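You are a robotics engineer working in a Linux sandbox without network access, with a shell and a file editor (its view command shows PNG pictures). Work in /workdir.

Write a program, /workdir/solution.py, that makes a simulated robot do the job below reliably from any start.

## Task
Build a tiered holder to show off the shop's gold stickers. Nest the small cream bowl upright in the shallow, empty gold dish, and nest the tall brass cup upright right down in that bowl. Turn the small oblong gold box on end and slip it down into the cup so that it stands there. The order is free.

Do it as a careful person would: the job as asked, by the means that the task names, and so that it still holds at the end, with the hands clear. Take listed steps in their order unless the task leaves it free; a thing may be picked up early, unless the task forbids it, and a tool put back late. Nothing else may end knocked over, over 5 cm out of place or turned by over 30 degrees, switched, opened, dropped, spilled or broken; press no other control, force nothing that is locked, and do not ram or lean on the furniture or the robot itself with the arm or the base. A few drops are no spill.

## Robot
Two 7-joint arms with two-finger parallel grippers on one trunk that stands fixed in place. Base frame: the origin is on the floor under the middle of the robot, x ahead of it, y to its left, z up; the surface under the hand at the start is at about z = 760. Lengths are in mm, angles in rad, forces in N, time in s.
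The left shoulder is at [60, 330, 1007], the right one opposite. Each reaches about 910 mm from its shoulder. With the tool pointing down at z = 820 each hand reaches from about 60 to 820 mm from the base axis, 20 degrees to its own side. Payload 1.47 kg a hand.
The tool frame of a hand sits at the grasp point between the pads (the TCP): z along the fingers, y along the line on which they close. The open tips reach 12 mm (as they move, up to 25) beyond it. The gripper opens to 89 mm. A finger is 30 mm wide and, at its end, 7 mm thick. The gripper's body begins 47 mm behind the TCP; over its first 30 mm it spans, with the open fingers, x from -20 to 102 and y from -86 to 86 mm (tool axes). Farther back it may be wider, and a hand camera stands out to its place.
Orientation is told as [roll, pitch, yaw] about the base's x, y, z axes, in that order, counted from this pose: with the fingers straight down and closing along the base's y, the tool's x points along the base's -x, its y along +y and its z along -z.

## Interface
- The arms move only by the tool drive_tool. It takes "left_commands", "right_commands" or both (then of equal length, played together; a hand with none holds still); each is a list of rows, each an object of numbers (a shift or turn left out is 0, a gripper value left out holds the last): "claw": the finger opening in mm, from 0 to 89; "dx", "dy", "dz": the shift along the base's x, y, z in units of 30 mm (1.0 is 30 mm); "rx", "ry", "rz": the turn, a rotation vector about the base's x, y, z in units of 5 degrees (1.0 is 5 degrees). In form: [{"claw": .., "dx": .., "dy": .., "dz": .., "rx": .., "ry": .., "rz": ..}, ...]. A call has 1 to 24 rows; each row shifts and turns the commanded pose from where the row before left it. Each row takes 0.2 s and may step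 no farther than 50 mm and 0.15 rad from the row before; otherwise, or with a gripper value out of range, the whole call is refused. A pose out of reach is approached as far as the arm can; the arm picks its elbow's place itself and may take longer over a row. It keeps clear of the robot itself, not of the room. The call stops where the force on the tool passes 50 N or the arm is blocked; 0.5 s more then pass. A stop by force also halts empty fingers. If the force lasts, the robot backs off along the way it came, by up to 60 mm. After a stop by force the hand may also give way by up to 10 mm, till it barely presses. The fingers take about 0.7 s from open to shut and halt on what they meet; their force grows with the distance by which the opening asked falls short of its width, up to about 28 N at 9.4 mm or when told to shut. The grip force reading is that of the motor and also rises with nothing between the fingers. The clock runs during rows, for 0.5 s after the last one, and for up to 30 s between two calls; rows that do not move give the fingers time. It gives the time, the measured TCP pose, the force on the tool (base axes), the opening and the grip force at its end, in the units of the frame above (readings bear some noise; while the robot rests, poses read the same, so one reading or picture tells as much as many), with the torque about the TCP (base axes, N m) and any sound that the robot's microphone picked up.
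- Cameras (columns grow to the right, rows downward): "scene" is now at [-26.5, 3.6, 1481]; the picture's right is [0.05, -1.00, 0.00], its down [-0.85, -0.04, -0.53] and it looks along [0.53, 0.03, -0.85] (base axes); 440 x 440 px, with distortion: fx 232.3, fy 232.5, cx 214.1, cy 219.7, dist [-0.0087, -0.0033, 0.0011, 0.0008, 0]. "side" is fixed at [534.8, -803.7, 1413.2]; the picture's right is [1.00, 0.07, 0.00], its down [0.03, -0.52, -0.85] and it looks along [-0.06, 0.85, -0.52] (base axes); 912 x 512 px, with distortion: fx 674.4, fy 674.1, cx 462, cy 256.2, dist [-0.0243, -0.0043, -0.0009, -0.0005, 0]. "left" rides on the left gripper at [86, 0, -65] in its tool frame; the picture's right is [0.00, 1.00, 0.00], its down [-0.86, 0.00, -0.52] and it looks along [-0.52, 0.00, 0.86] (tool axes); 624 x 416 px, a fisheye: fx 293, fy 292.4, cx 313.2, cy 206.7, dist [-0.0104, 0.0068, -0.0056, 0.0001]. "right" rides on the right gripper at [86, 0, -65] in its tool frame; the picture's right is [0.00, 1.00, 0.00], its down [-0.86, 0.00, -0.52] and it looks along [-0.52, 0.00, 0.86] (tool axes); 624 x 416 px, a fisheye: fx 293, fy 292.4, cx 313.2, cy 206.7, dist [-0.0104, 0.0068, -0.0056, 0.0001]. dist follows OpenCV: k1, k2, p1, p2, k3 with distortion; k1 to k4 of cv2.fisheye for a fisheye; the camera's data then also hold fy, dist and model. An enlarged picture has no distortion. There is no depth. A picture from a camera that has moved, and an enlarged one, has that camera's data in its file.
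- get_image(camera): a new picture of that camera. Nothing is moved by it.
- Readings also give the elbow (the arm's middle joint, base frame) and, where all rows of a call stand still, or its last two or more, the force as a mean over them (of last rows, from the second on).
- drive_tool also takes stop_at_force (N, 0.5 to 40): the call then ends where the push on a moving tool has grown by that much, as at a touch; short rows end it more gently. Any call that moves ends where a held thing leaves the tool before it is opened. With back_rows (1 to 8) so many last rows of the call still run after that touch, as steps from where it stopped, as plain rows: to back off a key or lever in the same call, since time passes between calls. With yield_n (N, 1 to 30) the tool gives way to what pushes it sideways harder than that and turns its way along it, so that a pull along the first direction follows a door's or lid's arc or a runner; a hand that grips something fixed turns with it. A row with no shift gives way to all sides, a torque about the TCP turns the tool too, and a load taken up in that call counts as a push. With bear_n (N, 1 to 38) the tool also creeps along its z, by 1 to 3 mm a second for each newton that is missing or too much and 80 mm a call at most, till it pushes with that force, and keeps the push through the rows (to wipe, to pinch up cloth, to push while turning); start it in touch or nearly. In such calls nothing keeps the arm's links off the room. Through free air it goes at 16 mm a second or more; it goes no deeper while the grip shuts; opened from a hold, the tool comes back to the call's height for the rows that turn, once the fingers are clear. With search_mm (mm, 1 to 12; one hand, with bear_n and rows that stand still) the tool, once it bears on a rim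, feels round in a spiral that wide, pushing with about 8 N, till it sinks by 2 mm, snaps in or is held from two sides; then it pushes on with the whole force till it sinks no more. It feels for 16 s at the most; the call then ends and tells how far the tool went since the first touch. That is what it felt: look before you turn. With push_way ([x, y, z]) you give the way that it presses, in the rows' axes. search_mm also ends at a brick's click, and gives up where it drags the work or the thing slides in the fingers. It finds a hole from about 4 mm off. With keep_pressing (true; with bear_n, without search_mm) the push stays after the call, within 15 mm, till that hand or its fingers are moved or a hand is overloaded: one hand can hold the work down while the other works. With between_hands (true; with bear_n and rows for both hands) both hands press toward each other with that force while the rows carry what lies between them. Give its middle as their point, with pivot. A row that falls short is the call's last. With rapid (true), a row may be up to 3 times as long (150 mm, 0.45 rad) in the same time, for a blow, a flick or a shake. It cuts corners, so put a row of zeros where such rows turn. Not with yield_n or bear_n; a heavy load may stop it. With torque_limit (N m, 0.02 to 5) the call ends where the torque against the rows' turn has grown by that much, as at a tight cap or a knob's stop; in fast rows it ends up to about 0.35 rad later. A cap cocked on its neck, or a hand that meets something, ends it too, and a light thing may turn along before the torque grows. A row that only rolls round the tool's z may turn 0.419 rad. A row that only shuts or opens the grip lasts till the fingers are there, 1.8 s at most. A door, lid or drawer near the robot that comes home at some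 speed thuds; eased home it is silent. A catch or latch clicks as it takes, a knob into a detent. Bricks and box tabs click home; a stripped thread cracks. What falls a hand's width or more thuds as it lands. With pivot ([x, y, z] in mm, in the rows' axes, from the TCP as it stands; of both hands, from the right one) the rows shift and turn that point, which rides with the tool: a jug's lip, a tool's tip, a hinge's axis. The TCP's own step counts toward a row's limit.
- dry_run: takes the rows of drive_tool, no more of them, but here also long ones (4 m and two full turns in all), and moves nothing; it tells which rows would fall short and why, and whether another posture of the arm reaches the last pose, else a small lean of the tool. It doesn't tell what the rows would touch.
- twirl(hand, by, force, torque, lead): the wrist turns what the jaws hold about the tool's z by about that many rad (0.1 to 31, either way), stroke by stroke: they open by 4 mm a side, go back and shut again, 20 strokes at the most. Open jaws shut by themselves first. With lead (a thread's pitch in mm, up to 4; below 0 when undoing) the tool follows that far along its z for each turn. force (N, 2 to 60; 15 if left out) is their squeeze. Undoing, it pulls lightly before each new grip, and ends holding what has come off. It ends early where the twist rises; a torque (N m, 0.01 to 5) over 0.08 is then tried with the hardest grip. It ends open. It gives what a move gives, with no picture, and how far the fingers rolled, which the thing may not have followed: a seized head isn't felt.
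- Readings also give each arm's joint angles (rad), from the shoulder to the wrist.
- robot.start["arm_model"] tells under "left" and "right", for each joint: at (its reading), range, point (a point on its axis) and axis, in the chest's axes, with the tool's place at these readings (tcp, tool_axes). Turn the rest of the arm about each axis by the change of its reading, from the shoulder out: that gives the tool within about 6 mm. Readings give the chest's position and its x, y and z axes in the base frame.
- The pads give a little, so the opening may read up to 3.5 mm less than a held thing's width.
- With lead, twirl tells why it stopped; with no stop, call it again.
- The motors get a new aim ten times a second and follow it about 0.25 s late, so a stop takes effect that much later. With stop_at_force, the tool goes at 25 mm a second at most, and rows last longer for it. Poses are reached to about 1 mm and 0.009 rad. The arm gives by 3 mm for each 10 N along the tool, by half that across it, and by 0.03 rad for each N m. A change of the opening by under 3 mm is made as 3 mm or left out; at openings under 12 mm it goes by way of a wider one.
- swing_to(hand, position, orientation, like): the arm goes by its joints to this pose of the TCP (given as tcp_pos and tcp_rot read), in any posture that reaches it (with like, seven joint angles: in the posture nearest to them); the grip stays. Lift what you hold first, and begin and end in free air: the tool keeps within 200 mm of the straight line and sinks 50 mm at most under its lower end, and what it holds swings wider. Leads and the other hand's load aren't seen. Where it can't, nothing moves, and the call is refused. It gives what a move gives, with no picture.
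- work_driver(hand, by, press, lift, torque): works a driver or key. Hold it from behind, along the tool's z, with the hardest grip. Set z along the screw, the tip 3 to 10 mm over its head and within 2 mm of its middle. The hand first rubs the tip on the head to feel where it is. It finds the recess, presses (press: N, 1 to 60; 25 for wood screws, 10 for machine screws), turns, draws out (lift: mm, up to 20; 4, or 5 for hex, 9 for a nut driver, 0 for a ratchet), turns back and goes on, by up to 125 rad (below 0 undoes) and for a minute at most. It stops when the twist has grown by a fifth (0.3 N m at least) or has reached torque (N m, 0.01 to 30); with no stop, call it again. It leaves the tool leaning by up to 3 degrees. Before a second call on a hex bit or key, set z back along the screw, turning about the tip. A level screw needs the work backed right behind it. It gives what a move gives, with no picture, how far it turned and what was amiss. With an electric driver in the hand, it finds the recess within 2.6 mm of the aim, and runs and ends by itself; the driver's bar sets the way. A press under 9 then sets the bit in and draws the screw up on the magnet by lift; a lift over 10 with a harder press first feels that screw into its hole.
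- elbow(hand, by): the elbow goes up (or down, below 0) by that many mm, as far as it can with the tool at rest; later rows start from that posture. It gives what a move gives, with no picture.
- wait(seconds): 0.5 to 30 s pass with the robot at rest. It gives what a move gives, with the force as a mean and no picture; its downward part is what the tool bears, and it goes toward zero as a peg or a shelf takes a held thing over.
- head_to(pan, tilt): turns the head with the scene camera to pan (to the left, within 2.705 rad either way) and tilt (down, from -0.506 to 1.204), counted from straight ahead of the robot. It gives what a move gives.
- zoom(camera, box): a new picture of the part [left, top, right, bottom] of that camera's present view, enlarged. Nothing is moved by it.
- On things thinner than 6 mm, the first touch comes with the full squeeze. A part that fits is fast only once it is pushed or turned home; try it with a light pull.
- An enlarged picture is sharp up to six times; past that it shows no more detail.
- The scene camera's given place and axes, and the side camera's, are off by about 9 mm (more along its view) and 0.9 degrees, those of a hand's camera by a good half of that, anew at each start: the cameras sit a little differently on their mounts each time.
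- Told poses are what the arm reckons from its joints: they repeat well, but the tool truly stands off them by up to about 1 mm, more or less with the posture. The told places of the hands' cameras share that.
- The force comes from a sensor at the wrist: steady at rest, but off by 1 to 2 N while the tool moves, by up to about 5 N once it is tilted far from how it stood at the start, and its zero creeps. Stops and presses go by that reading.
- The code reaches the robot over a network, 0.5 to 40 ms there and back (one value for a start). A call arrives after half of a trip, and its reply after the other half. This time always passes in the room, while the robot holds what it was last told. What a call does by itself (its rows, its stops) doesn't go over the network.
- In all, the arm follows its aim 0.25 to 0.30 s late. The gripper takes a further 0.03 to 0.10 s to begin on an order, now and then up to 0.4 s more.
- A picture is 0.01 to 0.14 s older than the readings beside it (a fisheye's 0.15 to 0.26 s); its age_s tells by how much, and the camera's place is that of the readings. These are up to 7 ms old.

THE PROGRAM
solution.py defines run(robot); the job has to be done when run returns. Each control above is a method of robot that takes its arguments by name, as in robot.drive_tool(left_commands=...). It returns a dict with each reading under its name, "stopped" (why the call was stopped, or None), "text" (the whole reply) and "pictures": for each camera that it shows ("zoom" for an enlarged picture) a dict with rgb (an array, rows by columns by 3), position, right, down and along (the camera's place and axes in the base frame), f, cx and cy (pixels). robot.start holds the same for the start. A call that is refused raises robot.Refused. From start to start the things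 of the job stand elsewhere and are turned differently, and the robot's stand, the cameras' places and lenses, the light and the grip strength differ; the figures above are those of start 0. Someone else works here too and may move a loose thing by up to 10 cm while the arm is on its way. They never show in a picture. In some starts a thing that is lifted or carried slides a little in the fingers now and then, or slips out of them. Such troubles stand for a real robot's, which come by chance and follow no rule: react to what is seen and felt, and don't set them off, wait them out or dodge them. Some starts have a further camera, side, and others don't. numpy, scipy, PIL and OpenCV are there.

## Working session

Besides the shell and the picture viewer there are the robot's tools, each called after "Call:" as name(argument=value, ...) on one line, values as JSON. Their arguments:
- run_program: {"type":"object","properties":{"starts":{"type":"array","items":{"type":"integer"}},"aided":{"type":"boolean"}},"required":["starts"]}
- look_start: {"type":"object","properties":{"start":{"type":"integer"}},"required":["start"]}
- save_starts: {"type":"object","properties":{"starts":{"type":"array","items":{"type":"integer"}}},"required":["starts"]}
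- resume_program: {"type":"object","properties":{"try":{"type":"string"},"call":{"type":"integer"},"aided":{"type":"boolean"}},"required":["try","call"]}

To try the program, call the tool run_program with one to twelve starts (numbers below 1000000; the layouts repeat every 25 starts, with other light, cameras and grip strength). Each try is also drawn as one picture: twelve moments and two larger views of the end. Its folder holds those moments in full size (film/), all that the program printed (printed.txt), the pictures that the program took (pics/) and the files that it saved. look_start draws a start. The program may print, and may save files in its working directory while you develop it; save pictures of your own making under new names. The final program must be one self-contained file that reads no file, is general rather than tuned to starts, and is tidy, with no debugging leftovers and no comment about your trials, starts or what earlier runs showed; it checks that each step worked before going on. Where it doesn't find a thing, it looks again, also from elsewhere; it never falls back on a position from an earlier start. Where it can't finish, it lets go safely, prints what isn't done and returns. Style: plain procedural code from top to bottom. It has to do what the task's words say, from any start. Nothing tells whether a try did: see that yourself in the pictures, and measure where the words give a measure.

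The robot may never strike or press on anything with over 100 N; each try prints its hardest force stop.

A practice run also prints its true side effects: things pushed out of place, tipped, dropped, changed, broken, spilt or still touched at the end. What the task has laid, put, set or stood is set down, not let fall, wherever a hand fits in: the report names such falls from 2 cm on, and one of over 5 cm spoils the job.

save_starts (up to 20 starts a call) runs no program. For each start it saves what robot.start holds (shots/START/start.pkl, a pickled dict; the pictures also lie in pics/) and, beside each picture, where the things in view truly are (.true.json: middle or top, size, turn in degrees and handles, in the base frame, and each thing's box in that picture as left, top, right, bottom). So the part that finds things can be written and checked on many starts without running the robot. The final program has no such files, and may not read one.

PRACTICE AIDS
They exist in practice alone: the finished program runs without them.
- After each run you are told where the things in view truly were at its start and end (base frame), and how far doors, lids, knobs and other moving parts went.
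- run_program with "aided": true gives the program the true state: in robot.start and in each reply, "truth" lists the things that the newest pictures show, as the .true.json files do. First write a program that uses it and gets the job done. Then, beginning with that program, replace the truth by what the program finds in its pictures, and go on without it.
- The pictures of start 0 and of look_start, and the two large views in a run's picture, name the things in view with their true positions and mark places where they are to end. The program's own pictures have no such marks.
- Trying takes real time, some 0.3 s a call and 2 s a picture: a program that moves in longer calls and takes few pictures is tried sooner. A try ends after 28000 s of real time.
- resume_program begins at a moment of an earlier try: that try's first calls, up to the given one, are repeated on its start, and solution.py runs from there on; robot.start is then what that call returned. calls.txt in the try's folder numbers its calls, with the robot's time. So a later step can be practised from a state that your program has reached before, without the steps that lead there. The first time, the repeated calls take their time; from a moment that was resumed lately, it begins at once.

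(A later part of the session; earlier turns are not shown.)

View /workdir/end_sheet_027b.png

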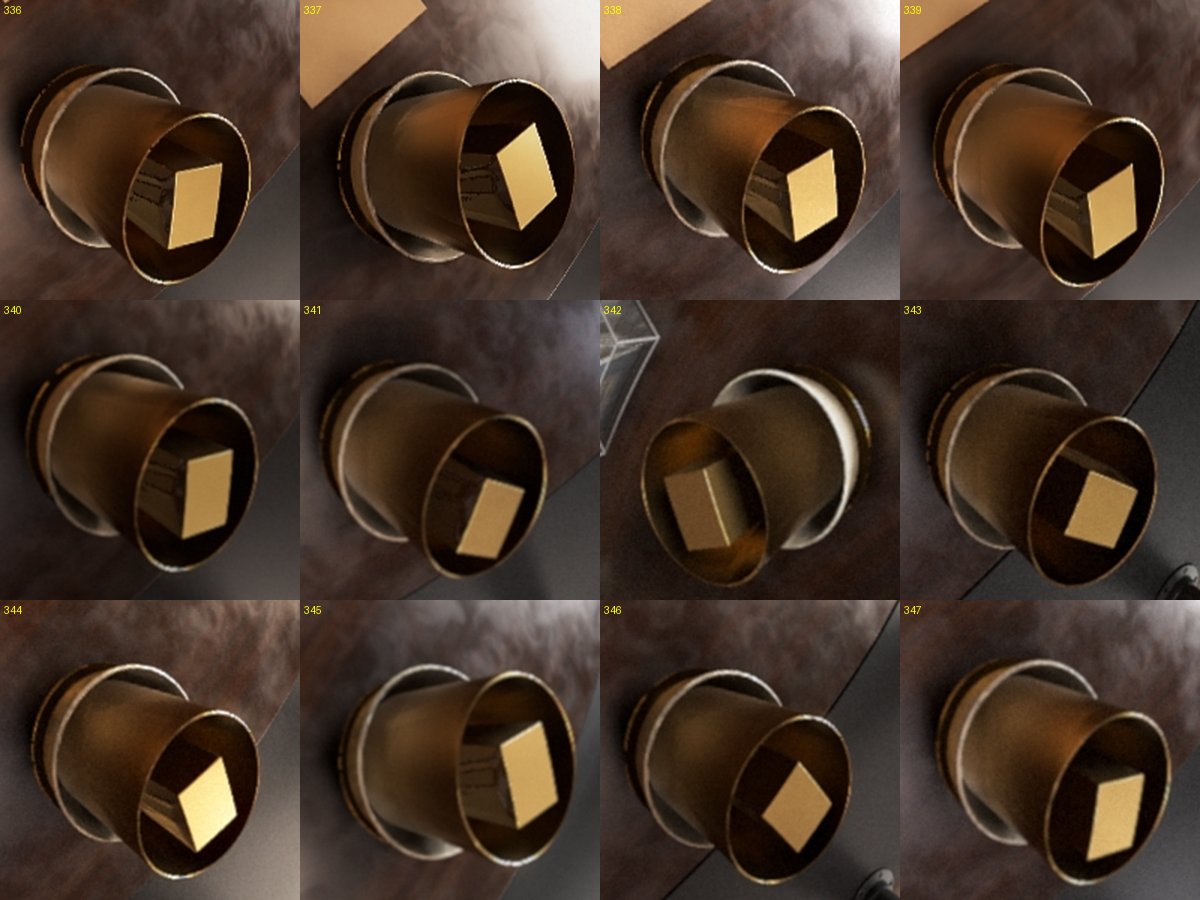

